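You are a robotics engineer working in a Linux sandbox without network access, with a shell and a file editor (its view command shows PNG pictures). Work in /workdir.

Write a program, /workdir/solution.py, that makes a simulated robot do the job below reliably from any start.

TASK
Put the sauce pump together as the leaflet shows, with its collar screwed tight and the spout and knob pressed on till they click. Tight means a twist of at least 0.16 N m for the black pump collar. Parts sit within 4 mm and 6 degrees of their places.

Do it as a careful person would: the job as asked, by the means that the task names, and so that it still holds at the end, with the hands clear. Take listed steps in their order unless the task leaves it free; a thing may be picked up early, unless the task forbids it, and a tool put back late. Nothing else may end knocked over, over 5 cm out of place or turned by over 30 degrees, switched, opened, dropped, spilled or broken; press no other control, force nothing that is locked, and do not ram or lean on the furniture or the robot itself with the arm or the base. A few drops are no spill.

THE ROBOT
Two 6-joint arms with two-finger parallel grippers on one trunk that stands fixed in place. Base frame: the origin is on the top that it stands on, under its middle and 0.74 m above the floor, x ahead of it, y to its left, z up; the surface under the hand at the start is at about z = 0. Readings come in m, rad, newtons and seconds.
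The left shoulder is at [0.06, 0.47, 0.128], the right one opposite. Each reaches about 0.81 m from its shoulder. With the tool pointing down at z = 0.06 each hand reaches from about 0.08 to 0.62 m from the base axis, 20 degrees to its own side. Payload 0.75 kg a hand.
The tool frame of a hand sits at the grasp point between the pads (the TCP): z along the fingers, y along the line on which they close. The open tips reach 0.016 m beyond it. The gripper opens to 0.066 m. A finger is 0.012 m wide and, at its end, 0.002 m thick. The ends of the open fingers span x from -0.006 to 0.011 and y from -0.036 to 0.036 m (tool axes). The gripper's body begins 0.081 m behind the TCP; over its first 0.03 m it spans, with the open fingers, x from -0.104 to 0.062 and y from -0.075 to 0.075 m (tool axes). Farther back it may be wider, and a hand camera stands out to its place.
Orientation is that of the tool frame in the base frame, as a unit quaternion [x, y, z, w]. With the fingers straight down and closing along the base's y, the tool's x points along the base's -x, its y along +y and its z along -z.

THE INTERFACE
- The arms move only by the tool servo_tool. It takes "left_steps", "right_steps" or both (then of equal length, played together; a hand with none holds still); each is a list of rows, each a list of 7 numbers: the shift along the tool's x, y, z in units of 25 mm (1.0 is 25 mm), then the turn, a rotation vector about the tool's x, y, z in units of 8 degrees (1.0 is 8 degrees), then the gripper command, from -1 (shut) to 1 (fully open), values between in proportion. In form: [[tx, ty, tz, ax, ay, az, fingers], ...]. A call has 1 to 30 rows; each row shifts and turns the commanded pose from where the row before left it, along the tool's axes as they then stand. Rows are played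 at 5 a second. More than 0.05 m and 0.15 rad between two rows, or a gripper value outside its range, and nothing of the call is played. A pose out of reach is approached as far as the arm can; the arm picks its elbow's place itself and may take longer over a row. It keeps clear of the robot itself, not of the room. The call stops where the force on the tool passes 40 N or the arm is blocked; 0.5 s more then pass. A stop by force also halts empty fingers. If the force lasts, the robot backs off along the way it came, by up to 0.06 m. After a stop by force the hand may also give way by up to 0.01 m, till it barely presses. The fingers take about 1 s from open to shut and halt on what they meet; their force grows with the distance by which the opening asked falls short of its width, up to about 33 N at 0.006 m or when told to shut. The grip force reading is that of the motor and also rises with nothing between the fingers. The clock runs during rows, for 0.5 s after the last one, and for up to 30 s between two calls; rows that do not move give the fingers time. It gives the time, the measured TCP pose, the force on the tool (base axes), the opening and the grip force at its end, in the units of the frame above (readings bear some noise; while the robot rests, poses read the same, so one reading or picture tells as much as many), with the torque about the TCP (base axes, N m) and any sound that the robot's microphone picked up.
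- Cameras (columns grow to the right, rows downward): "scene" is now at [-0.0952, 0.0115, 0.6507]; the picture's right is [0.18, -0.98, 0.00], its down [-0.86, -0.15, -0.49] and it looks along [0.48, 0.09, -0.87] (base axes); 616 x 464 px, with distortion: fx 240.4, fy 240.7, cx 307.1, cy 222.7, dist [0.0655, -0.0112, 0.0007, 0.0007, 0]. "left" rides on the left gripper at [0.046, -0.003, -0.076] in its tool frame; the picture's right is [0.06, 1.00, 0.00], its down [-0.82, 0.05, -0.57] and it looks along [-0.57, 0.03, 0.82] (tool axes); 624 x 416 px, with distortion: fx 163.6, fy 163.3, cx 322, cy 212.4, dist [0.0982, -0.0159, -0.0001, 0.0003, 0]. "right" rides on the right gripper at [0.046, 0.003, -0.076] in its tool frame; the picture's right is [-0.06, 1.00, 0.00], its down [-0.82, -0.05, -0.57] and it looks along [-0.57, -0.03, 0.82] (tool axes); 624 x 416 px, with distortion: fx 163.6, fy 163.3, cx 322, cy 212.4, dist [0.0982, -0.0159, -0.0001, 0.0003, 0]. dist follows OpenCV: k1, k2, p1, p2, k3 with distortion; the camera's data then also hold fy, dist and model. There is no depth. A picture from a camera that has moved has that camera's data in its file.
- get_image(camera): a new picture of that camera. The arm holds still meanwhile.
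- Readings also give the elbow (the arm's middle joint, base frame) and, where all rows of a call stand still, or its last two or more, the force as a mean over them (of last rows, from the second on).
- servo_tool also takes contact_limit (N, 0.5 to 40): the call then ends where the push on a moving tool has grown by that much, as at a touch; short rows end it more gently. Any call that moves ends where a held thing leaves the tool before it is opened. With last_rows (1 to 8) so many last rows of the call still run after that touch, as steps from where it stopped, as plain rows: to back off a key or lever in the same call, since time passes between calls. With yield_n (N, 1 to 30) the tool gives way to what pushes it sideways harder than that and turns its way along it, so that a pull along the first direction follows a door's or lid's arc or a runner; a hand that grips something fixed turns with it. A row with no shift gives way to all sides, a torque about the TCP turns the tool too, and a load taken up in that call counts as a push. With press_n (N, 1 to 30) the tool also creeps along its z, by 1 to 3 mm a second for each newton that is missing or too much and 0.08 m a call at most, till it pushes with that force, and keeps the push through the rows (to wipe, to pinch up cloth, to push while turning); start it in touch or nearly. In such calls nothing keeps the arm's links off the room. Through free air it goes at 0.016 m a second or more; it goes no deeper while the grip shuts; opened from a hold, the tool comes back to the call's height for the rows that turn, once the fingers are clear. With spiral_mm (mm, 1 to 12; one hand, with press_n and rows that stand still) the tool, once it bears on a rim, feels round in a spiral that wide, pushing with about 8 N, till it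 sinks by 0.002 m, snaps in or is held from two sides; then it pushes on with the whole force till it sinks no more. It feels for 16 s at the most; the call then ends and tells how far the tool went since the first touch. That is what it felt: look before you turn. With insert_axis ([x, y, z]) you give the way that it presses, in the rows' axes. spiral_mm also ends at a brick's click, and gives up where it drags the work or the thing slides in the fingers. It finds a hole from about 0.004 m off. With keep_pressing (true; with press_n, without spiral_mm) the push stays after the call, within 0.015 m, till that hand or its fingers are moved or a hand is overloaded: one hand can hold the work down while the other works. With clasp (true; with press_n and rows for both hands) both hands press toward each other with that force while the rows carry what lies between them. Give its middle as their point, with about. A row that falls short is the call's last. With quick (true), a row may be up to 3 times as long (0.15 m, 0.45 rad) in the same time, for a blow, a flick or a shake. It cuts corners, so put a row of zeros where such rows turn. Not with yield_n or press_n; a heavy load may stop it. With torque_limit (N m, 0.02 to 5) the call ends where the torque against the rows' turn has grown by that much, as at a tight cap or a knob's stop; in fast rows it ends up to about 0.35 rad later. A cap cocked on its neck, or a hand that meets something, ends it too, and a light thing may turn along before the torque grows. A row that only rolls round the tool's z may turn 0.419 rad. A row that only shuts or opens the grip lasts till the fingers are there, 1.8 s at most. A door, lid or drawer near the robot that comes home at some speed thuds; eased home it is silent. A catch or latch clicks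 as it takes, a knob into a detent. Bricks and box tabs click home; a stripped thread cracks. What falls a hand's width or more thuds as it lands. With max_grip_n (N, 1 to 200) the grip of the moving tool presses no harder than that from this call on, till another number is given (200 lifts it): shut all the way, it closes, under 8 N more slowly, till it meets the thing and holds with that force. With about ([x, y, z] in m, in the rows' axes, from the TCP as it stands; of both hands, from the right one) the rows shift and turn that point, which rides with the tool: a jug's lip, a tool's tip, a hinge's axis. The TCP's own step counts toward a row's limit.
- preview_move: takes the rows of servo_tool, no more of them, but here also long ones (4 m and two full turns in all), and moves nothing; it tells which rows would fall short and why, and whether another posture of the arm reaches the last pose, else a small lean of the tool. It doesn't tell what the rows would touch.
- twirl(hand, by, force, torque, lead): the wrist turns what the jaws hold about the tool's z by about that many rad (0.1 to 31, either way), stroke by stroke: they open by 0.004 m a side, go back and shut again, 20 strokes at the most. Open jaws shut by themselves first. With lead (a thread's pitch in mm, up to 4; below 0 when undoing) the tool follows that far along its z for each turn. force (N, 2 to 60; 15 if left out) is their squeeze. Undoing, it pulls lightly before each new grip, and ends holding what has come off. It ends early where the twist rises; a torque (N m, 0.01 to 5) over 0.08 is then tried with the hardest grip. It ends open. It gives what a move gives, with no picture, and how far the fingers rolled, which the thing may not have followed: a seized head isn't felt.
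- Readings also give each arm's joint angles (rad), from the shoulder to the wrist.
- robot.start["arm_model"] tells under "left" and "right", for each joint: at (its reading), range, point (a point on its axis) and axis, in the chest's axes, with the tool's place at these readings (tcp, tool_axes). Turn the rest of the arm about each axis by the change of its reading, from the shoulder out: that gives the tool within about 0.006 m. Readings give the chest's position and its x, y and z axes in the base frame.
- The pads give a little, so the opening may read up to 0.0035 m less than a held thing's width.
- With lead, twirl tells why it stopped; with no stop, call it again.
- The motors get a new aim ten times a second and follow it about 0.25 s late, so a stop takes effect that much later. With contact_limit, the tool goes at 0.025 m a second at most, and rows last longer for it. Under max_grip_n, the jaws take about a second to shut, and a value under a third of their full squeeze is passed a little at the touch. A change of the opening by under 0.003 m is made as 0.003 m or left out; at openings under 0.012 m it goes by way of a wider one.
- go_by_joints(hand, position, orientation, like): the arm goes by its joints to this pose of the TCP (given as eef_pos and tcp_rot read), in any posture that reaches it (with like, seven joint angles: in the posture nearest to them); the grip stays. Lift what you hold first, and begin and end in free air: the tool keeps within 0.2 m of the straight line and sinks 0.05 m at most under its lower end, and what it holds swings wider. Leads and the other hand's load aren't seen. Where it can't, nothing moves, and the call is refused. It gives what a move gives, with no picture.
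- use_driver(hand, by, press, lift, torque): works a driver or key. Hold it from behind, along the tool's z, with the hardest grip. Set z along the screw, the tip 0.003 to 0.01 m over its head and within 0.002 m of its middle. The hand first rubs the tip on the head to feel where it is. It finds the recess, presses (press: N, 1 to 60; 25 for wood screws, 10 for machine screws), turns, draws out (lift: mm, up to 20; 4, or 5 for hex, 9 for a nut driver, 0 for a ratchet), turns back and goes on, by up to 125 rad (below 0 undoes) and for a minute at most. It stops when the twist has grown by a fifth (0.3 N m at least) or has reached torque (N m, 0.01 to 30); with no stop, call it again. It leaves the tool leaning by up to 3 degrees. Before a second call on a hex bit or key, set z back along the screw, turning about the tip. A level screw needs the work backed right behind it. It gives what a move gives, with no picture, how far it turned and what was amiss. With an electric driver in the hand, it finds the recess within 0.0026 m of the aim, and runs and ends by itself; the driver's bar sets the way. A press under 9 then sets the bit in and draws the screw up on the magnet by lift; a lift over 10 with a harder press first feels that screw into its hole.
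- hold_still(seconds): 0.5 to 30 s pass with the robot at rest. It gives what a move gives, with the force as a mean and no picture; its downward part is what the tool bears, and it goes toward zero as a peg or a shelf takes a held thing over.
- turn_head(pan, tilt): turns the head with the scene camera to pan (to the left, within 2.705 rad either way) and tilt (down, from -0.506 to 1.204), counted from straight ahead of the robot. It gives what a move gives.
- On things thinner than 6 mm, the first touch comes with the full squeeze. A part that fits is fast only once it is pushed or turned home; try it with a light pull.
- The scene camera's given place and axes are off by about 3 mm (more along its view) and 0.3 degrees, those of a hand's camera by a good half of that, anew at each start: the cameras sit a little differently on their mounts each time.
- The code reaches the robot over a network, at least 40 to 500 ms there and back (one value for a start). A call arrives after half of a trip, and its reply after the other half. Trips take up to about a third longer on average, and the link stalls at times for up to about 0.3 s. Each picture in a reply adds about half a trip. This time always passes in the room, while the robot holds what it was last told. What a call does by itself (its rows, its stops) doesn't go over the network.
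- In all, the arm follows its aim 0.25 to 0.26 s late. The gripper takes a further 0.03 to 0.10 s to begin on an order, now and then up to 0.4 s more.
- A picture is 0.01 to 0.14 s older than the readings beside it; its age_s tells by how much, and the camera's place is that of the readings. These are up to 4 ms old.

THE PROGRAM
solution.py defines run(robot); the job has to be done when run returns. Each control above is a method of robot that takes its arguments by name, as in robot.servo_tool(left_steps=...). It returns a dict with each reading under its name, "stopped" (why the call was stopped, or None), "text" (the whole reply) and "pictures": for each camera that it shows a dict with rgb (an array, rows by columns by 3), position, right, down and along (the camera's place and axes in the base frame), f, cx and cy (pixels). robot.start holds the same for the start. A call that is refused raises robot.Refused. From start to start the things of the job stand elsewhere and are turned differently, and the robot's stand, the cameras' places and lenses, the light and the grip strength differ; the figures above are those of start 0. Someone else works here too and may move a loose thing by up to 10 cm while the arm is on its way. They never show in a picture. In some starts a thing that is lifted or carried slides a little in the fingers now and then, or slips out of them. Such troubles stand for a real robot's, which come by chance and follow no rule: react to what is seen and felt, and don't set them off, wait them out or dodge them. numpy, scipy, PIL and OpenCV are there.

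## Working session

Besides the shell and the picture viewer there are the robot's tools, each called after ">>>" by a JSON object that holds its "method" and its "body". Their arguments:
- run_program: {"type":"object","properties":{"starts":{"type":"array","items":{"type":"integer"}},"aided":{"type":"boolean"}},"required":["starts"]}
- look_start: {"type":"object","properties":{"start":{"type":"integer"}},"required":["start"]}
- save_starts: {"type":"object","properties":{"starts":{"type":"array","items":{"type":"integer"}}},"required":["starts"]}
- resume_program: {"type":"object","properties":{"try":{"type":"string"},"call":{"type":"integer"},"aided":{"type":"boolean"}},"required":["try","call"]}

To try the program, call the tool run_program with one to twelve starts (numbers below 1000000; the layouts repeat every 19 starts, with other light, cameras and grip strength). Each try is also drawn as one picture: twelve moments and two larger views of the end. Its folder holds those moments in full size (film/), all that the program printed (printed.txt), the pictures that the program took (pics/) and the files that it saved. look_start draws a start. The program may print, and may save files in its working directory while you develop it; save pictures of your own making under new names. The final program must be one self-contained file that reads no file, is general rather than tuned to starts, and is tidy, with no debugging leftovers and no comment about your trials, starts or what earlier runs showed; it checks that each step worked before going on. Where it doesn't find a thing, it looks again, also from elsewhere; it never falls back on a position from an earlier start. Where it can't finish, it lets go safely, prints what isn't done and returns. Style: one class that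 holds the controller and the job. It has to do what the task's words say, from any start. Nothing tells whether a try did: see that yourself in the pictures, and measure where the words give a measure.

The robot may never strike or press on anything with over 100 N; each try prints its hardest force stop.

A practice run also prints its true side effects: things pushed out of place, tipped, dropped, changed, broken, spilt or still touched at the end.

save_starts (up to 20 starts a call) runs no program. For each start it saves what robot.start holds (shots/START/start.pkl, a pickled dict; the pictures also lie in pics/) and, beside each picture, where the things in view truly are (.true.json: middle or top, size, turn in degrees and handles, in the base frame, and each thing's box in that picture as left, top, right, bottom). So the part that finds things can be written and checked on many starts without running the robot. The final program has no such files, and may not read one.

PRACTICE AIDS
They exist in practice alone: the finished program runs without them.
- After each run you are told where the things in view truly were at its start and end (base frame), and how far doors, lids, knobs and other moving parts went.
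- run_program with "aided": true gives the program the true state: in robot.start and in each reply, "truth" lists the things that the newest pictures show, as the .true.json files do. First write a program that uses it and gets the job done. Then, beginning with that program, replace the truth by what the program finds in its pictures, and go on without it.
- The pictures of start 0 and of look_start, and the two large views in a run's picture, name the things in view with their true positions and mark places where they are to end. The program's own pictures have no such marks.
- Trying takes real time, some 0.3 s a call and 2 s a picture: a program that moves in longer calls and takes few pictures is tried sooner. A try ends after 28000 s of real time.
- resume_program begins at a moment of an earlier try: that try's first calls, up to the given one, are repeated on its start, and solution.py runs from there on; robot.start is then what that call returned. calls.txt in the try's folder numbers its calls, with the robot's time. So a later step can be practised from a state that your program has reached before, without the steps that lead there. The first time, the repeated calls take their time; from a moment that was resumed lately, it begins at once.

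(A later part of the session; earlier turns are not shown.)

```bash
cd /workdir && ls -la . src dev runs | head -120 && wc -l src/*.py && cat dev/smoke.py
```

```text
.:
total 120
drwxr-xr-x  8 agent agent  4096 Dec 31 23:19 .
drwxr-xr-x 22 root  root   4096 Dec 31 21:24 ..
drwxr-xr-x  2 agent agent  4096 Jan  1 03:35 dev
drwxr-xr-x  2 agent agent  4096 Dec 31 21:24 pics
drwxr-xr-x 45 agent agent  4096 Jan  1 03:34 runs
drwxr-xr-x 21 agent agent  4096 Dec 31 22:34 shots
-rw-r--r--  1 agent agent 89884 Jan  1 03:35 solution.py
drwxr-xr-x  2 agent agent  4096 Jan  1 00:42 src
drwxr-xr-x  3 agent agent  4096 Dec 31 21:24 start0

dev:
total 343224
drwxr-xr-x 2 agent agent      4096 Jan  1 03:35 .
drwxr-xr-x 8 agent agent      4096 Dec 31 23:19 ..
-rw-r--r-- 1 agent agent       645 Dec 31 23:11 a.txt
-rwxr-xr-x 1 agent agent       264 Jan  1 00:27 build.sh
-rw-r--r-- 1 agent agent      1181 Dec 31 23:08 c1.py
-rw-r--r-- 1 agent agent      3453 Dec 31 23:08 c2.py
-rw-r--r-- 1 agent agent      1846 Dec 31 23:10 c3.py
-rw-r--r-- 1 agent agent      1507 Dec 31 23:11 c4.py
-rw-r--r-- 1 agent agent      1858 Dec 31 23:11 c5.py
-rw-r--r-- 1 agent agent     83042 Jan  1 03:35 core.py
-rw-r--r-- 1 agent agent      5037 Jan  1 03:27 dbg.py
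-rw-r--r-- 1 agent agent      1348 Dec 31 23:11 dim.json
-rw-r--r-- 1 agent agent       914 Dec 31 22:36 e1.py
-rw-r--r-- 1 agent agent      1529 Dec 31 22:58 e2.py
-rw-r--r-- 1 agent agent      1297 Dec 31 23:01 e3.py
-rw-r--r-- 1 agent agent      1246 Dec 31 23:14 e4.py
-rw-r--r-- 1 agent agent       354 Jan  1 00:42 ed.py
-rw-r--r-- 1 agent agent   2541414 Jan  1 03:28 f0.pkl
-rw-r--r-- 1 agent agent   2541406 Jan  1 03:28 f1.pkl
-rw-r--r-- 1 agent agent   2541411 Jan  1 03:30 f10.pkl
-rw-r--r-- 1 agent agent   2541409 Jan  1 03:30 f11.pkl
-rw-r--r-- 1 agent agent   2541412 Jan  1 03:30 f12.pkl
-rw-r--r-- 1 agent agent   2541409 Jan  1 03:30 f13.pkl
-rw-r--r-- 1 agent agent   2541406 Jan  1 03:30 f14.pkl
-rw-r--r-- 1 agent agent   2541414 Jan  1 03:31 f15.pkl
-rw-r--r-- 1 agent agent   2541409 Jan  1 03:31 f16.pkl
-rw-r--r-- 1 agent agent   2541409 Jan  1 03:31 f17.pkl
-rw-r--r-- 1 agent agent   2541624 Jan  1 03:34 f18.pkl
-rw-r--r-- 1 agent agent   2541659 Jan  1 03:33 f2.pkl
-rw-r--r-- 1 agent agent   2541405 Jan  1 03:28 f3.pkl
-rw-r--r-- 1 agent agent   2541412 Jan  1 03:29 f4.pkl
-rw-r--r-- 1 agent agent   2541660 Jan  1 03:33 f5.pkl
-rw-r--r-- 1 agent agent   2541413 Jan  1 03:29 f6.pkl
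-rw-r--r-- 1 agent agent   2541407 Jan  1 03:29 f7.pkl
-rw-r--r-- 1 agent agent   2541414 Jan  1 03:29 f8.pkl
-rw-r--r-- 1 agent agent   2541318 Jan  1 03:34 f9.pkl
-rw-r--r-- 1 agent agent      2376 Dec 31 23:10 kin.py
-rw-r--r-- 1 agent agent      1099 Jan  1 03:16 lf.py
-rw-r--r-- 1 agent agent      2112 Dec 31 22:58 lib0.py
-rw-r--r-- 1 agent agent      1129 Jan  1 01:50 lk.py
-rw-r--r-- 1 agent agent   2702207 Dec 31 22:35 m0.png
-rw-r--r-- 1 agent agent   2522278 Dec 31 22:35 m1.png
-rw-r--r-- 1 agent agent   2600370 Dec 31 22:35 m2.png
-rw-r--r-- 1 agent agent   2718812 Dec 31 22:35 m3.png
-rw-r--r-- 1 agent agent   1874049 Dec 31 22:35 m4.png
-rw-r--r-- 1 agent agent      1295 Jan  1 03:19 mo.py
-rw-r--r-- 1 agent agent       379 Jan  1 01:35 ol.py
-rw-r--r-- 1 agent agent       389 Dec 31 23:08 ov.py
-rw-r--r-- 1 agent agent   3683421 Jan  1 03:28 s0.png
-rw-r--r-- 1 agent agent   3597990 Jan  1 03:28 s1.png
-rw-r--r-- 1 agent agent      1116 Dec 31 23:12 s1.py
-rw-r--r-- 1 agent agent   3387676 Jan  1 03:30 s10.png
-rw-r--r-- 1 agent agent   3515058 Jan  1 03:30 s11.png
-rw-r--r-- 1 agent agent   3429407 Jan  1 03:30 s12.png
-rw-r--r-- 1 agent agent   3697055 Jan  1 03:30 s13.png
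-rw-r--r-- 1 agent agent   3099455 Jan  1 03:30 s14.png
-rw-r--r-- 1 agent agent   3548489 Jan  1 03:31 s15.png
-rw-r--r-- 1 agent agent   3549856 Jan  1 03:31 s16.png
-rw-r--r-- 1 agent agent   2991597 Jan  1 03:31 s17.png
-rw-r--r-- 1 agent agent   3278042 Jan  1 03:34 s18.png
-rw-r--r-- 1 agent agent   3628518 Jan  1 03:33 s2.png
-rw-r--r-- 1 agent agent       677 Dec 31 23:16 s2.py
-rw-r--r-- 1 agent agent   3558327 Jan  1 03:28 s3.png
-rw-r--r-- 1 agent agent   3468645 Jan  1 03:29 s4.png
-rw-r--r-- 1 agent agent   3468886 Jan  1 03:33 s5.png
-rw-r--r-- 1 agent agent   3164914 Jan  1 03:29 s6.png
-rw-r--r-- 1 agent agent   3684473 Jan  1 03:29 s7.png
-rw-r--r-- 1 agent agent   3372676 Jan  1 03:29 s8.png
-rw-r--r-- 1 agent agent   3447950 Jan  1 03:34 s9.png
-rw-r--r-- 1 agent agent       517 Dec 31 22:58 sheet.py
-rw-r--r-- 1 agent agent      3023 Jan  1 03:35 smoke.py
-rw-r--r-- 1 agent agent 220745681 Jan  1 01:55 spout.pkl
-rwxr-xr-x 1 agent agent       284 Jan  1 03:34 sum.sh
-rw-r--r-- 1 agent agent       906 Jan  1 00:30 t1.py
-rw-r--r-- 1 agent agent      1166 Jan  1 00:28 t2.py
-rw-r--r-- 1 agent agent      1293 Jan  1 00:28 t3.py
-rw-r--r-- 1 agent agent      1676 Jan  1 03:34 t4.py
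-rw-r--r-- 1 agent agent       590 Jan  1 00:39 t5.py
-rw-r--r-- 1 agent agent      1988 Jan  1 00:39 t6.py
-rw-r--r-- 1 agent agent       979 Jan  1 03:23 t7.py
-rw-r--r-- 1 agent agent       572 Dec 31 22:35 tab.py
-rw-r--r-- 1 agent agent      1561 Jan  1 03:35 tools.py
-rw-r--r-- 1 agent agent       536 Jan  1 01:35 tr.py
-rw-r--r-- 1 agent agent      1108 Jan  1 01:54 u1.py
-rw-r--r-- 1 agent agent      1895 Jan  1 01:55 u2.py
-rw-r--r-- 1 agent agent   2209816 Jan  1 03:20 v.png
-rw-r--r-- 1 agent agent   1859294 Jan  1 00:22 v2.png
-rw-r--r-- 1 agent agent       429 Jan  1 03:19 vd.py
-rw-r--r-- 1 agent agent     11844 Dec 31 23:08 vis.py
-rw-r--r-- 1 agent agent       870 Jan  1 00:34 x1.py
-rw-r--r-- 1 agent agent       244 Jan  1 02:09 x2.py
-rw-r--r-- 1 agent agent       237 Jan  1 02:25 x3.py

runs:
total 188
drwxr-xr-x 45 agent agent  4096 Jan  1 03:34 .
drwxr-xr-x  8 agent agent  4096 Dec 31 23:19 ..
drwxr-xr-x  3 agent agent  4096 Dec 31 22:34 002_start1
drwxr-xr-x  4 agent agent  4096 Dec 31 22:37 003_start4
drwxr-xr-x  4 agent agent  4096 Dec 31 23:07 004_start4
drwxr-xr-x  4 agent agent  4096 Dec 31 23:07 005_start1
drwxr-xr-x  4 agent agent  4096 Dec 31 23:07 005_start16
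drwxr-xr-x  4 agent agent  4096 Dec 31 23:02 005_start3
drwxr-xr-x  4 agent agent  4096 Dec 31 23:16 006_start25
drwxr-xr-x  4 agent agent  4096 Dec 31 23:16 006_start4
drwxr-xr-x  4 agent agent  4096 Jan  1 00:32 007_start4
  156 src/a_base.py
  318 src/b_shapes.py
   64 src/c_job.py
  162 src/d_filter.py
  255 src/e_vision.py
  181 src/f_motion.py
  148 src/g_plan.py
  296 src/h_steps.py
 1580 total
"""offline control-flow test: perfect arms, no vision. usage: smoke.py LAYOUT.."""
exec(open('/workdir/dev/t4.py').read().split('def one')[0])
exec(open('/workdir/dev/dbg.py').read())
class Sim:
    class Refused(Exception): pass
    def __init__(r): r.start=None; r.turned=0; r.calls=0; r.pics=0
    def reply(r,**k): r.calls+=1; return {**r.s.readings,'stopped':None,'text':'','heard':None,'time_s':0,**k}
    def to(r,hand,aim,grip=None):
        s=r.s; q=solve(hand,aim,0.3); q=q-s.trims[hand]-servo_offset(hand,q,s.load(hand),s.ways[hand]); out={}; F=0
        n=s.held(hand)
        if n:
            tool=s.true_tool(hand,q)[0]; P=tool@s.pose(n,hand); seat=s.pose(PARTS[n].base)@PARTS[n].seat
            floor=seat[2,3] if np.hypot(*(P-seat)[:2,3])<.01 else 0
            if P[2,3]<floor:
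                F=(floor-P[2,3])*2000; q=s.joints_for(hand,shifted(tool,(floor-P[2,3])*UP),.3)
                if F>18 and floor>0 and n in SNAPPING: out['heard']='snap'
        w=s.readings[hand+'_gripper_width']; T=np.zeros(3)
        if grip is not None:
            w=(grip+1)/2*FULL_OPENING
            if w==0:
                pad=mapped(s.true_tool(hand,q)[0],PAD)
                near=[m for m in PARTS if m in s.known() and np.linalg.norm(mapped(s.pose(m),PARTS[m].grip)-pad)<.012]
                w=PARTS[near[0]].width if near else 0
                if near==['collar'] and not n:
                    r.turned+=abs(wrapped(yaw_of(chain(hand,q)[0]@np.diag([1,-1,-1,1]))-yaw_of(s.read_pose(hand)@np.diag([1,-1,-1,1])))); T[2]=.5*(r.turned>20)
        P=chain(hand,q)[0]
        return {**out,hand+'_eef_pos':P[:3,3],hand+'_tcp_rot':Rotation.from_matrix(P[:3,:3]).as_quat(),hand+'_joint angles':np.insert(q,2,0),hand+'_contact_force':[0,0,F],hand+'_torque':T,hand+'_gripper_width':w}
    def servo_tool(r,**k):
        (key,rows),=k.items(); hand=key[:-6]
        assert np.linalg.norm(np.array(rows)[:,:3],axis=1).max()<2 and np.linalg.norm(np.array(rows)[:,3:6],axis=1).max()<1.07 and abs(rows[0][6])<=1,rows
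        return r.reply(**r.to(hand,r.s.aims[hand],rows[-1][6]))
    def go_by_joints(r,hand,**k): return r.reply(**r.to(hand,r.s.aims[hand]))
    def turn_head(r,**k): return r.reply()
class Smoke(Dbg):
    def look(s,camera,*w):
        s.robot.r.pics+=1; return Bag(verdicts=dict.fromkeys(s.known(),.8),shares=dict.fromkeys(s.known(),10))
    def seek(s,*a): pass
    def dump(s): return 0
def one(L):
    d='/tmp/smoke%d'%L; os.makedirs(d,exist_ok=True); os.chdir(d); t=time.time()
    s=Smoke.__new__(Smoke); vars(s).update(pickle.load(open('/workdir/dev/f%d.pkl'%L,'rb'))); r=Sim(); r.s=s; s.robot=Tap(r); s.say=s.robot.say
    for k,v in vars(PumpFitter(Fake(pickle.load(open('/workdir/'+RUNS[L]+'/survey.pkl','rb'))[0]))).items(): vars(s).setdefault(k,v)
    s.assemble(); return L,r.calls,r.pics,'%.0fs'%(time.time()-t)
if __name__=='__main__':
    from multiprocessing import Pool
    with Pool(2) as p:
        for o in p.imap(one,[int(a) for a in sys.argv[1:]] or range(19)): print(o,flush=True)
```

```bash
cd /workdir && cat src/a_base.py src/b_shapes.py src/c_job.py
```

```text
"""Assemble the sauce pump: body into the well, then lid, plunger, collar, spout and knob.

The parts are found by fitting edge models to the pictures. One Kalman filter holds the places of
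the parts and the errors of the arms and cameras, so that every picture also calibrates the arms.
Lengths are in metres, but the tables of shapes are in millimetres. Poses are 4 x 4 matrices.
"""
from types import SimpleNamespace as Bag

import cv2
import numpy as np
from scipy.spatial.transform import Rotation

MM = 0.001
DEG = np.pi / 180
UP = np.array([0.0, 0.0, 1.0])

# ---------------------------------------------------------------------------------------- poses


def frame(place=(0, 0, 0), axes=None):
    pose = np.eye(4)
    pose[:3, 3] = place
    if axes is not None:
        pose[:3, :3] = axes
    return pose


def turn(axis, angle):
    """Rotation matrix about the x (0), y (1) or z (2) axis."""
    matrix = np.eye(3)
    a, b = (axis + 1) % 3, (axis + 2) % 3
    matrix[a, a] = matrix[b, b] = np.cos(angle)
    matrix[b, a] = np.sin(angle)
    matrix[a, b] = -matrix[b, a]
    return matrix


def twist(six):
    return frame(six[:3], cv2.Rodrigues(np.array(six[3:], float))[0])


def untwist(pose):
    return np.r_[pose[:3, 3], Rotation.from_matrix(pose[:3, :3]).as_rotvec()]


def inverse(pose):
    return frame(-pose[:3, 3] @ pose[:3, :3], pose[:3, :3].T)


def mapped(pose, points):
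    return points @ pose[:3, :3].T + pose[:3, 3]


def shifted(pose, by):
    return frame(pose[:3, 3] + by, pose[:3, :3])


def between(a, b, share):
    step = untwist(inverse(a) @ b)
    return a @ twist(step * share)


def adjoint(pose):
    """Maps a small motion in the pose's own axes to one about the base frame's origin."""
    axes = pose[:3, :3]
    return np.block([[axes, np.cross(pose[:3, 3], axes.T).T], [np.zeros((3, 3)), axes]])


def yaw_of(pose):
    return np.arctan2(pose[1, 0] - pose[0, 1], pose[0, 0] + pose[1, 1])


def lean_of(pose):
    return np.arccos(np.clip(pose[2, 2], -1, 1))


def wrapped(angle):
    return (angle + np.pi) % (2 * np.pi) - np.pi


def pointing(heading, tilt):
    """Tool axes: fingers down but tilted toward the heading, the camera looking that way too."""
    return turn(2, heading) @ turn(1, np.pi - tilt)


def spread(shift, angle):
    """Standard deviations of a pose, from millimetres and degrees (one value or three of each)."""
    return np.r_[np.broadcast_to(shift, 3) * MM, np.broadcast_to(angle, 3) * DEG]


# ----------------------------------------------------------------------------------------- arms

SIDE = {"left": 1, "right": -1}
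OTHER = {"left": "right", "right": "left"}
SHOULDER = {hand: np.array([0.06, 0.47 * side, 0.128]) for hand, side in SIDE.items()}
UPPER_ARM, FOREARM, HAND = np.array([0.06, 0.0, 0.3]), 0.3, 0.2
LOWEST = np.array([-2.2, -1.6, 0.42, -2.6, 0.25, -2.98])
HIGHEST = np.array([2.2, 1.15, 2.95, 2.6, 2.12, 2.98])
FULL_OPENING = 0.066


def chain(hand, joints):
    """The tool's pose, a point on each joint's axis, and these axes."""
    side, shoulder = SIDE[hand], SHOULDER[hand]
    waist = turn(2, -side * joints[0])
    elbow = shoulder + waist @ turn(1, joints[1]) @ UPPER_ARM
    forearm = waist @ turn(1, joints[1] + joints[2] - np.pi / 2)
    wrist = elbow + FOREARM * forearm[:, 0]
    rolled = forearm @ turn(0, -side * joints[3])
    axes = rolled @ turn(1, joints[4] + np.pi / 2) @ turn(2, -side * joints[5])
    return (frame(wrist + HAND * axes[:, 2], axes),
            np.array([shoulder, shoulder, elbow, wrist, wrist, wrist]),
            np.array([-side * UP, waist[:, 1], waist[:, 1], -side * forearm[:, 0], rolled[:, 1],
                      -side * axes[:, 2]]))


def solve(hand, pose, slack=0.0):
    """Joint angles for a tool pose (elbow up, wrist bent down), or None where it is out of range."""
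    side, upper = SIDE[hand], np.linalg.norm(UPPER_ARM)
    wrist = pose[:3, 3] - HAND * pose[:3, 2] - SHOULDER[hand]
    span = np.linalg.norm(wrist)
    if not 0.05 < span < upper + FOREARM:
        return None
    heading, crank = np.arctan2(wrist[1], wrist[0]), np.arctan2(UPPER_ARM[0], UPPER_ARM[2])
    shoulder = (np.arccos(wrist[2] / span) - crank
                - np.arccos((upper ** 2 + span ** 2 - FOREARM ** 2) / (2 * upper * span)))
    elbow = crank + np.arccos((span ** 2 - upper ** 2 - FOREARM ** 2) / (2 * upper * FOREARM))
    rest = ((turn(2, heading) @ turn(1, shoulder + elbow - np.pi / 2)).T
            @ pose[:3, :3] @ turn(1, -np.pi / 2))
    joints = np.array([-side * heading, shoulder, elbow, -side * np.arctan2(rest[1, 0], -rest[2, 0]),
                       np.arccos(np.clip(rest[0, 0], -1, 1)), -side * np.arctan2(rest[0, 1], rest[0, 2])])
    give = slack * np.array([1, 1, 3, 3, 2, 1])
    return joints if np.all(joints > LOWEST - give) and np.all(joints < HIGHEST + give) else None


def weight_torques(hand, joints, load):
    """The torque that gravity puts on each joint, with a load (kg) in the fingers."""
    tool, points, axes = chain(hand, joints)
    shoulder, elbow, wrist = points[1:4]
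    masses = np.array([0.8, 0.32, 0.41, 0.12, 0.6 + load])
    centres = np.array([shoulder + 0.7 * (elbow - shoulder), elbow + 0.35 * (wrist - elbow),
                        elbow + 0.8 * (wrist - elbow), wrist + 0.05 * tool[:3, 2],
                        wrist + (0.069 + 0.22 * load) / masses[4] * tool[:3, 2]])
    arms = centres[None] - points[:, None]
    moments = arms[..., 0] * axes[:, 1:2] - arms[..., 1] * axes[:, :1]
    return 9.81 * (moments * np.triu(np.ones((6, 5)), -1)) @ masses


def servo_offset(hand, joints, load, ways):
    """How far each motor's aim must lie from its joint, against sag and friction, moving these ways."""
    torques = weight_torques(hand, joints, load)
    sag = torques * [0, 0.0028, 0.0023, 0.011, 0.006, 0]
    friction = np.abs(torques) * [0, 0.0014, 0.001, 0, 0, 0] + [0.0007, 0.004, 0.004, 0.0028, 0.0038, 0.0018]
    return ways * friction - sag


# --------------------------------------------------------------------------------------- shapes

BARREL_X, RISER_X = -31, 31


def outline(half_x, half_y, z, cut=3):
    return [line for side in (-1, 1) for line in (
        ((cut - half_x, side * half_y, z), (half_x - cut, side * half_y, z)),
        ((side * half_x, cut - half_y, z), (side * half_x, half_y - cut, z)))]


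def corners(half_x, half_y, low, high):
    return [((x, y, low), (x, y, high)) for x in (-half_x, half_x) for y in (-half_y, half_y)]


def circle(radius, z, count, x=0):
    return [(x + radius * np.cos(a), radius * np.sin(a), z) for a in np.arange(count) * 2 * np.pi / count]


def sheet(x, rise):
    """A point of the leaflet's face, which leans back."""
    return x, -92 + 153.5 * rise, 2 + 262 * rise


def box(low, high):
    """A convex solid as rows of (outward normal, offset)."""
    return np.c_[np.r_[np.eye(3), -np.eye(3)], np.r_[high, np.negative(low)]]


def edge_points(model, eye, count):
    """Points on a model's edges as seen from eye (in its frame), count for each stretch of edge,
    and the step from each point to the next."""
    ends = list(model.lines)
    for a, b, radius in model.tubes:
        along = (b - a) / np.linalg.norm(b - a)
        out = eye - a - along * ((eye - a) @ along) + 1e-9
        near = min(radius / np.linalg.norm(out), 0.999)
        out /= np.linalg.norm(out)
        across = np.cross(along, out) * np.sqrt(1 - near ** 2)
        ends += [np.array([a, b]) + radius * (near * out + side * across) for side in (-1, 1)]
    ends = np.reshape(ends, (-1, 2, 3))
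    steps = np.repeat((ends[:, 1] - ends[:, 0]) / count, count, axis=0)
    points = np.repeat(ends[:, 0], count, axis=0) + steps * np.tile(np.arange(count) + 0.5, len(ends))[:, None]
    angles = (np.arange(4 * count) + 0.5) * np.pi / (2 * count)
    round_ = np.c_[np.cos(angles), np.sin(angles), 0 * angles]
    return (np.vstack([points] + [(x, 0, z) + radius * round_ for x, z, radius in model.rings]),
            np.vstack([steps] + [np.cross(UP, round_) * radius * np.pi / (2 * count) for *_, radius in model.rings]))


def blocked(model, points, eye, skin=0.0004):
    """Whether the model's solids stand between each point and the eye (all in its frame)."""
    ray = eye - points + 1e-10
    hidden = np.zeros(len(points), bool)

    def radius_at(share, x):
        return np.hypot(points[:, 0] + share * ray[:, 0] - x, points[:, 1] + share * ray[:, 1])

    def through_solid(enter, leave):
        hit = enter < leave
        for x, radius in model.holes:
            hit &= np.maximum(radius_at(enter, x), radius_at(leave, x)) > radius + skin
        return hit

    for block in model.blocks:
        rate = ray @ block[:, :3].T
        share = (block[:, 3] - skin - points @ block[:, :3].T) / rate
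        hidden |= through_solid(np.where(rate < 0, share, 0).max(1), np.where(rate > 0, share, 1).min(1))
    for x, low, high, radius in model.drums:
        caps = (np.array([[low + skin], [high - skin]]) - points[:, 2]) / ray[:, 2]
        enter, leave = caps.min(0).clip(0), np.minimum(caps.max(0), 1)
        nearest = -((points[:, 0] - x) * ray[:, 0] + points[:, 1] * ray[:, 1]) / (ray[:, :2] ** 2).sum(1)
        hidden |= through_solid(enter, leave) & (radius_at(nearest.clip(enter, leave), x) < radius - skin)
    return hidden


def clearance(model, points):
    """A lower bound on each point's distance from the model's solids (points in its frame)."""
    gaps = [(points @ block[:, :3].T - block[:, 3]).max(1) for block in model.blocks]
    gaps += [np.maximum(np.hypot(points[:, 0] - x, points[:, 1]) - radius,
                        np.maximum(low - points[:, 2], points[:, 2] - high))
             for x, low, high, radius in model.drums]
    return np.min(gaps, axis=0)


def skin_points(model):
    """Points all over a model's surface, to test its clearance from other things."""
    points = [edge_points(model, eye, 7)[0] for eye in np.eye(3)[:2]]
    points += [circle(radius, z, 8, x) for x, low, high, radius in model.drums for z in (low, high)]
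    points += [[(x, y, z) for x in (block[0, 3], -block[3, 3]) for y in (block[1, 3], -block[4, 3])
                for z in (block[2, 3], -block[5, 3])] for block in model.blocks]
    points = np.vstack(points)
    return points[np.unique(np.round(points / 0.008), axis=0, return_index=True)[1]]


def shape(lines=(), rings=(), posts=(), tubes=(), blocks=(), drums=(), holes=(), spots=(), period=360,
          vivid=False, blur=0.25):
    """A model for the cameras and for keeping clear.

    Edges: lines, rings (x, z, radius), and the outlines of tubes (end, end, radius) and posts.
    Solids: blocks, drums and posts (x, bottom, top, radius), pierced by holes (x, radius).
    Spots: (colour, 1 or -1 for present or absent, points); a vivid thing is known by them.
    The shape repeats after period degrees, and its edges are true to blur millimetres.
    """
    tubes = [*tubes, *(((x, 0, low), (x, 0, high), radius) for x, low, high, radius in posts)]
    model = Bag(lines=np.reshape(lines, (-1, 2, 3)) * MM, rings=np.reshape(rings, (-1, 3)) * MM,
                tubes=[(np.array(a) * MM, np.array(b) * MM, radius * MM) for a, b, radius in tubes],
                blocks=[block * [1, 1, 1, MM] for block in blocks],
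                drums=np.reshape([*drums, *posts], (-1, 4)) * MM, holes=np.reshape(holes, (-1, 2)) * MM,
                spots=[(colour, sign, np.array(points) * MM) for colour, sign, points in spots],
                period=period * DEG, vivid=vivid, blur=blur * MM)
    model.skin = skin_points(model)
    model.radius = np.linalg.norm(model.skin[:, :2], axis=1).max()
    return model


SHAPES = {
    "well": shape(
        lines=outline(72.6, 50, 95, 5) + outline(74.2, 51.4, 0, 5) + corners(73.2, 50.7, 12, 88),
        blocks=[box((71.9, -50.7, 0), (73.2, 50.7, 95)), box((-73.2, -50.7, 0), (-71.9, 50.7, 95)),
                box((-73.2, 49.4, 0), (73.2, 50.7, 95)), box((-73.2, -50.7, 0), (73.2, -49.4, 95)),
                box((-73.2, -50.7, 0), (73.2, 50.7, 5))],
        spots=[("red", 1, [(x, y, z) for x in (-36, 0, 36) for y in (-53, 53) for z in (41, 66)]),
               ("blue", -1, [(x, y, 20) for x in (-40, 40) for y in (-20, 20)])],
        period=180, blur=0.4),
    "body": shape(
        lines=outline(52, 18, 11.5) + outline(52, 18, 0),
        rings=[(BARREL_X, 114, 10.9), (BARREL_X, 113.5, 14.6), (RISER_X, 113, 5.3)],
        posts=[(BARREL_X, 12, 102, 14.8), (RISER_X, 12, 102, 7.1), (RISER_X, 102, 113, 5.3)],
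        blocks=[box((-52, -18, 0), (52, 18, 12))], drums=[(BARREL_X, 102, 113.5, 14.6)],
        spots=[("dark", 1, circle(4, 114, 4, BARREL_X))]),
    "lid": shape(
        lines=outline(78, 55.5, 10.3),
        rings=[(BARREL_X, 24, 21.5), (BARREL_X, 24, 15.5), (BARREL_X, 10.3, 21.5), (RISER_X, 10.3, 8.4)],
        blocks=[box((-78, -55.5, 8), (78, 55.5, 10.3))], drums=[(BARREL_X, 8, 24, 21.5)],
        holes=[(BARREL_X, 15.5), (RISER_X, 8.4)],
        spots=[("plain", 1, [(x, y, 10.5) for x in (-62, 5, 58) for y in (-38, 38)] + [(58, 0, 10.5)])]),
    "plunger": shape(
        rings=[(0, 61.5, 11.2), (0, 76.8, 11.2), (0, 144, 3.2)],
        posts=[(0, 61.5, 76.8, 11.2), (0, 77, 134, 5.5), (0, 134, 144, 3.2)], drums=[(0, 0, 61.5, 9.5)],
        spots=[("plain", 1, [(0, 0, 145)])], period=0),
    "collar": shape(
        rings=[(0, 0, 20.3), (0, 19.5, 20.3)], posts=[(0, 0, 19.5, 20.3)], holes=[(0, 6.5)],
        spots=[("dark", 1, circle(14, 20, 6)), ("dark", -1, circle(33, 8, 8)), ("red", -1, circle(8, 20, 3)),
               ("blue", -1, circle(8, 20, 3))],
        period=0, vivid=True),
    "spout": shape(
        rings=[(0, 29.9, 7.5), (0, 27.7, 9.5), (0, 0, 9.5)], posts=[(0, 0, 27.7, 9.45)],
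        tubes=[((10, 0, 22.4), (62, 0, 22.4), 4.8), ((71.5, 0, 17.3), (80.5, 0, 3.6), 4.8)],
        blocks=[box((9, -3.4, 19), (67, 3.4, 25.8)),
                np.r_[box((66, -3.4, 1), (84, 3.4, 24)), [(0.835, 0, 0.55, 72.6), (-0.835, 0, -0.55, -65.8)]]],
        drums=[(0, 27, 29.9, 7.5)]),
    "knob": shape(
        rings=[(0, 15.2, 19.2), (0, 26.2, 19.2)], posts=[(0, 15.2, 26.2, 19.2), (0, 0, 15.2, 10.5)],
        spots=[("red", 1, circle(13, 28, 6)), ("red", -1, circle(33, 15, 8))], period=0, vivid=True),
    "holder": shape(
        lines=outline(60, 35, 33.4) + outline(60, 35, 0) + corners(60, 35, 2, 31),
        blocks=[box((-60, -35, 0), (60, 35, 33.6)), box((50, -8, 33), (58, 8, 52))],
        spots=[("blue", 1, [(x, y, 34) for x in (-50, -10, 45) for y in (-26, 26)])], vivid=True, blur=0.4),
    "leaflet": shape(
        lines=[(sheet(x, rise), sheet(x + 103, rise)) for x in (-208, -104, 0, 104) for rise in (0, 1)]
        + [(sheet(x, rise), sheet(x, rise + 0.33)) for x in (-210, 210) for rise in (0, 0.33, 0.67)],
        blocks=[np.r_[box((-210, -96, 0), (210, 96, 264)), [[0, -0.863, 0.505, 80]]]],
        spots=[("bright", 1, [sheet(x, rise) for x in (-195, -100, 0, 100, 195) for rise in (0.06, 0.3, 0.6, 0.96)])],
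        vivid=True, blur=2),
    "stand": shape(
        blocks=[box((-220, y - 55, 0), (-20, y + 55, 45)) for y in (-470, 470)]
        + [box((-40, y - 100, 0), (160, y + 100, 15)) for y in (-470, 470)]
        + [box((-5, y - 65, 0), (125, y + 65, 90)) for y in (-470, 470)],
        drums=[(0, 0, 45, 53), (0, 45, 100, 38)] + [(2 - 0.26 * z, z, z + 110, 31) for z in (100, 200, 300, 400)]),
}

# The +y finger with the jaws shut, in the tool frame: its blade and its knuckle as convex hulls,
# and the edges of it that the hand's camera sees against the table.
FINGER_HULLS = [
    np.array([(7, 0, 16.5), (-3, 0, 16.5), (7, 2, 16.5), (-19, 6.8, -58), (18.5, 5.6, -38),
              (18, 24, -42), (-19, 24, -58)]) * MM,
    np.array([(x, y, z) for y in (6.3, 24.5) for x, z in
              ((18.5, -39), (25, -44), (28, -49), (28, -56), (19, -78), (-15, -60), (-15, -85))]) * MM]
FINGER_EDGES = np.array([((7, 0.36, 16.5), (-3, 0.36, 16.5)), ((-3.5, 0.94, 14), (-14, 2.05, -35)),
                         ((8.23, 2.6, 15), (12.94, 11, -7))])
SHAPES.update(dict.fromkeys(SIDE, shape(
    lines=[(line + [0, FULL_OPENING / 2 / MM, 0]) * [1, side, 1] for line in FINGER_EDGES for side in (-1, 1)])))
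# Balls (x, y, z, radius) that enclose a finger, and the rest of the hand.
FINGER_BALLS = np.array([(x, y, z, radius) for z, y, radius, xs in (
    (15, 1.2, 1.5, (-3, 2, 7)), (8, 2.5, 2.5, (-3, 2, 7)), (0, 4, 3.5, (-4, 2, 8)), (-10, 6.5, 5, (-4, 8)),
    (-22, 9.5, 7, (-5, 9)), (-36, 13, 9, (-6, 11)), (-52, 16, 11, (-8, 5, 18)), (-70, 16, 12, (-8, 12)))
    for x in xs]) * MM
HAND_BALLS = np.array([(x, y, -97, 18) for x in (-18, 18) for y in (-60, -30, 0, 30, 60)]
                      + [(48, 0, -80, 15), (-50, 0, -112, 24), (-80, 0, -106, 27), (0, 0, -135, 38),
                         (0, 0, -175, 40)]) * MM


def hand_balls(tool, opening):
    """Balls that enclose the fingers and the hand."""
    finger = FINGER_BALLS + [0, opening / 2, 0, 0]
    balls = np.vstack([finger, finger * [1, -1, 1, 1], HAND_BALLS])
    return np.c_[mapped(tool, balls[:, :3]), balls[:, 3]]


def arm_balls(hand, joints):
    """Balls that enclose the arm above the hand."""
    shoulder, elbow, wrist = chain(hand, joints)[1][1:4]
    links = np.vstack([np.linspace(wrist, elbow, 8), np.linspace(elbow, shoulder, 7)[1:5]])
    return np.c_[links, [0.045, 0.045, 0.04, 0.03, 0.03, 0.035, 0.045, 0.05] + [0.05] * 4]


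# ------------------------------------------------------------------------------------- pictures


def picture(camera, data):
    """A picture with what the edge and colour tests need, and the camera's pose as it is read."""
    rgb = data["rgb"].astype(np.float32)
    left, _, right = np.linalg.svd(np.c_[data["right"], data["down"], data["along"]])
    return Bag(eye=camera + " eye", balls=np.zeros((0, 4)), rgb=rgb, tones=16 * np.sqrt(rgb + 6), read=frame(data["position"], left @ right),
               focal=(float(data["f"]), float(data.get("fy", data["f"]))), centre=(float(data["cx"]), float(data["cy"])),
               lens=[float(k) for k in data.get("dist", np.zeros(5))], mask=np.zeros(rgb.shape[:2], np.uint8), maps={})


def pixels(view, points):
    """Where points in the camera's frame show in the picture."""
    flat = points[..., :2] / np.maximum(points[..., 2:], 0.002)
    x, y = flat[..., 0], flat[..., 1]
    square = np.minimum(x * x + y * y, 5.3)
    k1, k2, p1, p2 = view.lens[:4]
    scale = 1 + square * (k1 + k2 * square) + 2 * (p1 * y + p2 * x).clip(-0.01, 0.01)
    return np.stack([(x * scale + p2 * square) * view.focal[0] + view.centre[0],
                     (y * scale + p1 * square) * view.focal[1] + view.centre[1]], -1)


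def sample(image, places, blend=cv2.INTER_LINEAR, outside=0.0):
    """The image's values at an array of pixel places."""
    count = places.size // 2
    grid = np.zeros((count // 1024 * 1024 + 1024, 2), np.float32)
    grid[:count] = places.reshape(-1, 2).clip(-9999, 9999)
    values = cv2.remap(image, grid.reshape(-1, 1024, 2), None, blend, borderValue=(outside,) * 4)
    return values.reshape(len(grid), -1)[:count].reshape(places.shape[:-1] + image.shape[2:])


def finger_mask(view, mount, opening):
    """Marks the pixels that a hand's own fingers and body cover."""
    mask = np.zeros_like(view.mask)
    share = np.linspace(0, 1, 20)[:, None]
    for side in (-1, 1):
        for hull in FINGER_HULLS:
            points = mapped(inverse(mount), (hull + [0, opening / 2, 0]) * [1, side, 1])
            rim = cv2.convexHull((points[:, :2] / np.maximum(points[:, 2:], 0.004)).astype(np.float32))
            rim = (rim * (1 - share) + np.roll(rim, -1, axis=0) * share).reshape(-1, 2)
            cv2.fillPoly(mask, [pixels(view, np.c_[rim, np.ones(len(rim))]).round().astype(np.int32)], 1)
    mask[int(view.centre[1] + 1.1 * view.focal[1]):] = 1
    return cv2.dilate(mask, np.ones((5, 5), np.uint8))


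def colour_map(view, colour):
    """From -1 (surely not) to 1 (surely) for each pixel."""
    if colour not in view.maps:
        red, green, blue = np.moveaxis(cv2.GaussianBlur(view.rgb, (0, 0), 0.7), 2, 0)
        value = np.maximum(np.maximum(red, green), blue)
        usual = np.percentile(value[view.mask == 0], 65)
        if colour == "plain":
            level = 2 - cv2.morphologyEx(np.sqrt(value), cv2.MORPH_GRADIENT, np.ones((3, 3))) * 2.5
            level = np.minimum(level, (value / usual - 0.5) * 8)
        else:
            level = {"red": ((red - green) / (red + 15) - 0.31) * 10, "blue": ((blue - red) / (blue + 15) - 0.27) * 8,
                     "dark": (0.53 - value / usual) * 9, "bright": (blue / usual - 0.85) * 6}[colour]
        view.maps[colour] = (level.clip(-1, 1) * (view.mask == 0)).astype(np.float32)
    return view.maps[colour]


def edge_field(view, blur):
    """Blurred edge strength as a vector of twice the edge's angle: clutter cancels out in it."""
    if blur not in view.maps:
        tones = cv2.GaussianBlur(view.tones, (0, 0), 0.6)
        dx, dy = (cv2.Sobel(tones, cv2.CV_32F, *order, scale=0.125) for order in ((1, 0), (0, 1)))
        field = np.dstack([(dx * dx - dy * dy).mean(2), (2 * dx * dy).mean(2)])
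        field *= ((view.mask == 0) / (np.linalg.norm(field, axis=2) + 9))[..., None]
        view.maps[blur] = cv2.GaussianBlur(field, (0, 0), blur)
    return view.maps[blur]


def edge_match(view, blur, places, normals):
    field = sample(edge_field(view, blur), places)
    x, y = normals[..., 0], normals[..., 1]
    return field[..., 0] * (x * x - y * y) + field[..., 1] * 2 * x * y


def edge_peaks(view, places, normals, reach):
    """Offsets and weights of the best edges that cross each normal, within reach pixels."""
    offsets = np.arange(-np.ceil(reach) - 1, np.ceil(reach) + 1.1, 0.5)
    line = places[:, None] + offsets[:, None] * normals[:, None]
    aside = 1.2 * normals[:, None, ::-1] * [1, -1]
    tones = sum(sample(view.tones, line + k * aside, cv2.INTER_CUBIC) for k in (-1, 0, 1)) / 3
    slope = np.sqrt(((tones[:, 2:] - tones[:, :-2]) ** 2).mean(2))
    covered = sample(view.mask, line[:, 1:-1], cv2.INTER_NEAREST, 1) > 0
    before, here, after = slope[:, :-2], slope[:, 1:-1], slope[:, 2:]
    peak = (here > before) & (here >= after) & ~covered[:, :-2] & ~covered[:, 2:]
    where = offsets[2:-2] + peak * 0.25 * (before - after) / np.minimum(before - 2 * here + after, -1e-6)
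    weights = peak * here ** 2 / (here ** 2 + 9) * np.sqrt(here / (here + 25))
    best = np.argsort(-weights, axis=1)[:, :6]
    return np.take_along_axis(where, best, 1), np.take_along_axis(weights, best, 1)


def nearest_edges(peaks, offsets, width):
    """The offset of the edge near each expected offset, and how sure it is (0 to 1)."""
    where, weights = peaks
    pull = weights * np.exp(-0.5 * ((where - offsets[:, None]) / width) ** 2)
    total = pull.sum(1)
    return (pull * where).sum(1) / (total + 1e-9), total / (total + 0.08)


def distinct(keys, scores, apart, count):
    """The indices of the best scores whose keys lie this far apart."""
    order, chosen = np.argsort(-scores), []
    while len(order) and len(chosen) < count:
        chosen.append(order[0])
        order = order[np.linalg.norm(keys[order] - keys[order[0]], axis=1) > apart]
    return chosen


# ------------------------------------------------------------------------------------------ job

PAD = np.array([2, 0, 10]) * MM
FINGER_ROOM = 0.021


def part(mass, grip, width, tilt, base, seat, gates, lift=30, veer=np.zeros_like):
    """A part, in millimetres and degrees, but kilograms for its mass.

    It is taken at grip, where it is this wide, best with the tool at this tilt; veer gives the cost of the
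    tool's heading. It is clear of its first place when raised by lift. It belongs at seat in the frame
    of base, and gates are the heights above the seat at which it enters or passes over something.
    """
    return Bag(mass=mass, grip=np.array(grip) * MM, width=width * MM, opening=width * MM + FINGER_ROOM, tilt=tilt * DEG,
               base=base, seat=frame(np.array(seat) * MM), gates=np.array(gates) * MM, lift=lift * MM, veer=veer)


def crosswise(heading):
    """Taken crosswise, a long part does not swing, and the camera sees past it."""
    return np.cos(heading) ** 2 + 0.5 * min(np.cos(heading), 0) ** 2


def lengthwise(heading):
    """The fingers must shut beside the spout's tube, or they turn it."""
    return 3 * np.tan(heading) ** 4


PARTS = {
    "body": part(0.1, (BARREL_X, 0, 95), 29.6, 15, "well", (0, 0, 12), (85, 16), veer=crosswise),
    "lid": part(0.1, (BARREL_X, 0, 19.5), 43, 15, "body", (0, 0, 76), (39, 30, 7), veer=crosswise),
    "plunger": part(0.03, (0, 0, 122), 11, 25, "body", (BARREL_X, 0, 14), (100,), lift=45),
    "collar": part(0.02, (0, 0, 12), 40, 20, "body", (BARREL_X, 0, 108), (50, 33, 6)),
    "spout": part(0.03, (0, 0, 15), 18, 20, "body", (RISER_X, 0, 102), (11,), veer=lengthwise),
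    "knob": part(0.02, (0, 0, 21), 39, 25, "plunger", (0, 0, 133), (11,)),
}
SNAPPING = ("spout", "knob")
STEPS = ("survey", "body", "lid", "plunger", "collar", "tightening", "spout", "knob")
THINGS = ("well", "holder", "leaflet", *PARTS)
SOUGHT = ("well", "holder", "knob", "collar", "lid", "body", "leaflet", "plunger", "spout")
STOWED = {"plunger": frame((-0.030, 0, 0.006)), "spout": frame((0.020, 0, 0.034), turn(1, -DEG))}
RESTS = {}
EYES = {camera: camera + " eye" for camera in (*SIDE, "scene")}

# What is unknown of an arm: its stand, its joints' offsets, their flex under load, and the rest (wobble).
ARM_ERRORS = np.r_[spread(3.5, 0.4), np.array([1.2, 1.2, 1.5, 2.8, 2.8, 2.5]) * DEG,
                   0, 0.005, 0.01, 0.03, 0.03, 0, spread(0.5, 0.15)]
SLIDE = spread((3, 0.5, 4), (3, 8, 6))
NUDGE = spread((8, 8, 0), (0, 0, 6))
PLAY = {"well": spread((0.7, 0.7, 0), (0, 0, 0.4)), "body": spread((0.7, 0.7, 0.2), 0.4)}
MISFIT = spread((2, 2, 4), (3, 3, 9))
STANDOFF, HOVER = 0.055, 0.02
HEADINGS, TILTS = np.arange(0, 360, 15) * DEG, np.arange(0, 61, 7.5) * DEG
AWKWARD = 1.0
THREAD_LENGTH, THREAD_LEAD, STROKE_STEP = 0.008, 0.0025 / (2 * np.pi), 3 * DEG
TIGHT = 0.4
WORKTOP = (0.15, 0.0, 0.56)
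# Where a hand looks round from (x, y to its own side, z, heading and tilt in degrees).
LOOKOUTS = [(0.2, 0.25, 0.3, -20, 0), (0.28, 0.16, 0.29, -100, 15), (0.3, 0.1, 0.28, -50, -5)]
GAZES = [(0.0, 1.02), (0.0, 0.75), (1.2, 1.1), (-1.2, 1.1), (2.6, 1.1), (-2.6, 1.1)]
# How well a thing must match a picture: to be missed, to be learnt from, to be found, and to be sought no more.
AMISS, SURE, FOUND, CERTAIN = 0.44, 0.5, 0.54, 0.7
ATTEMPTS = 7
```

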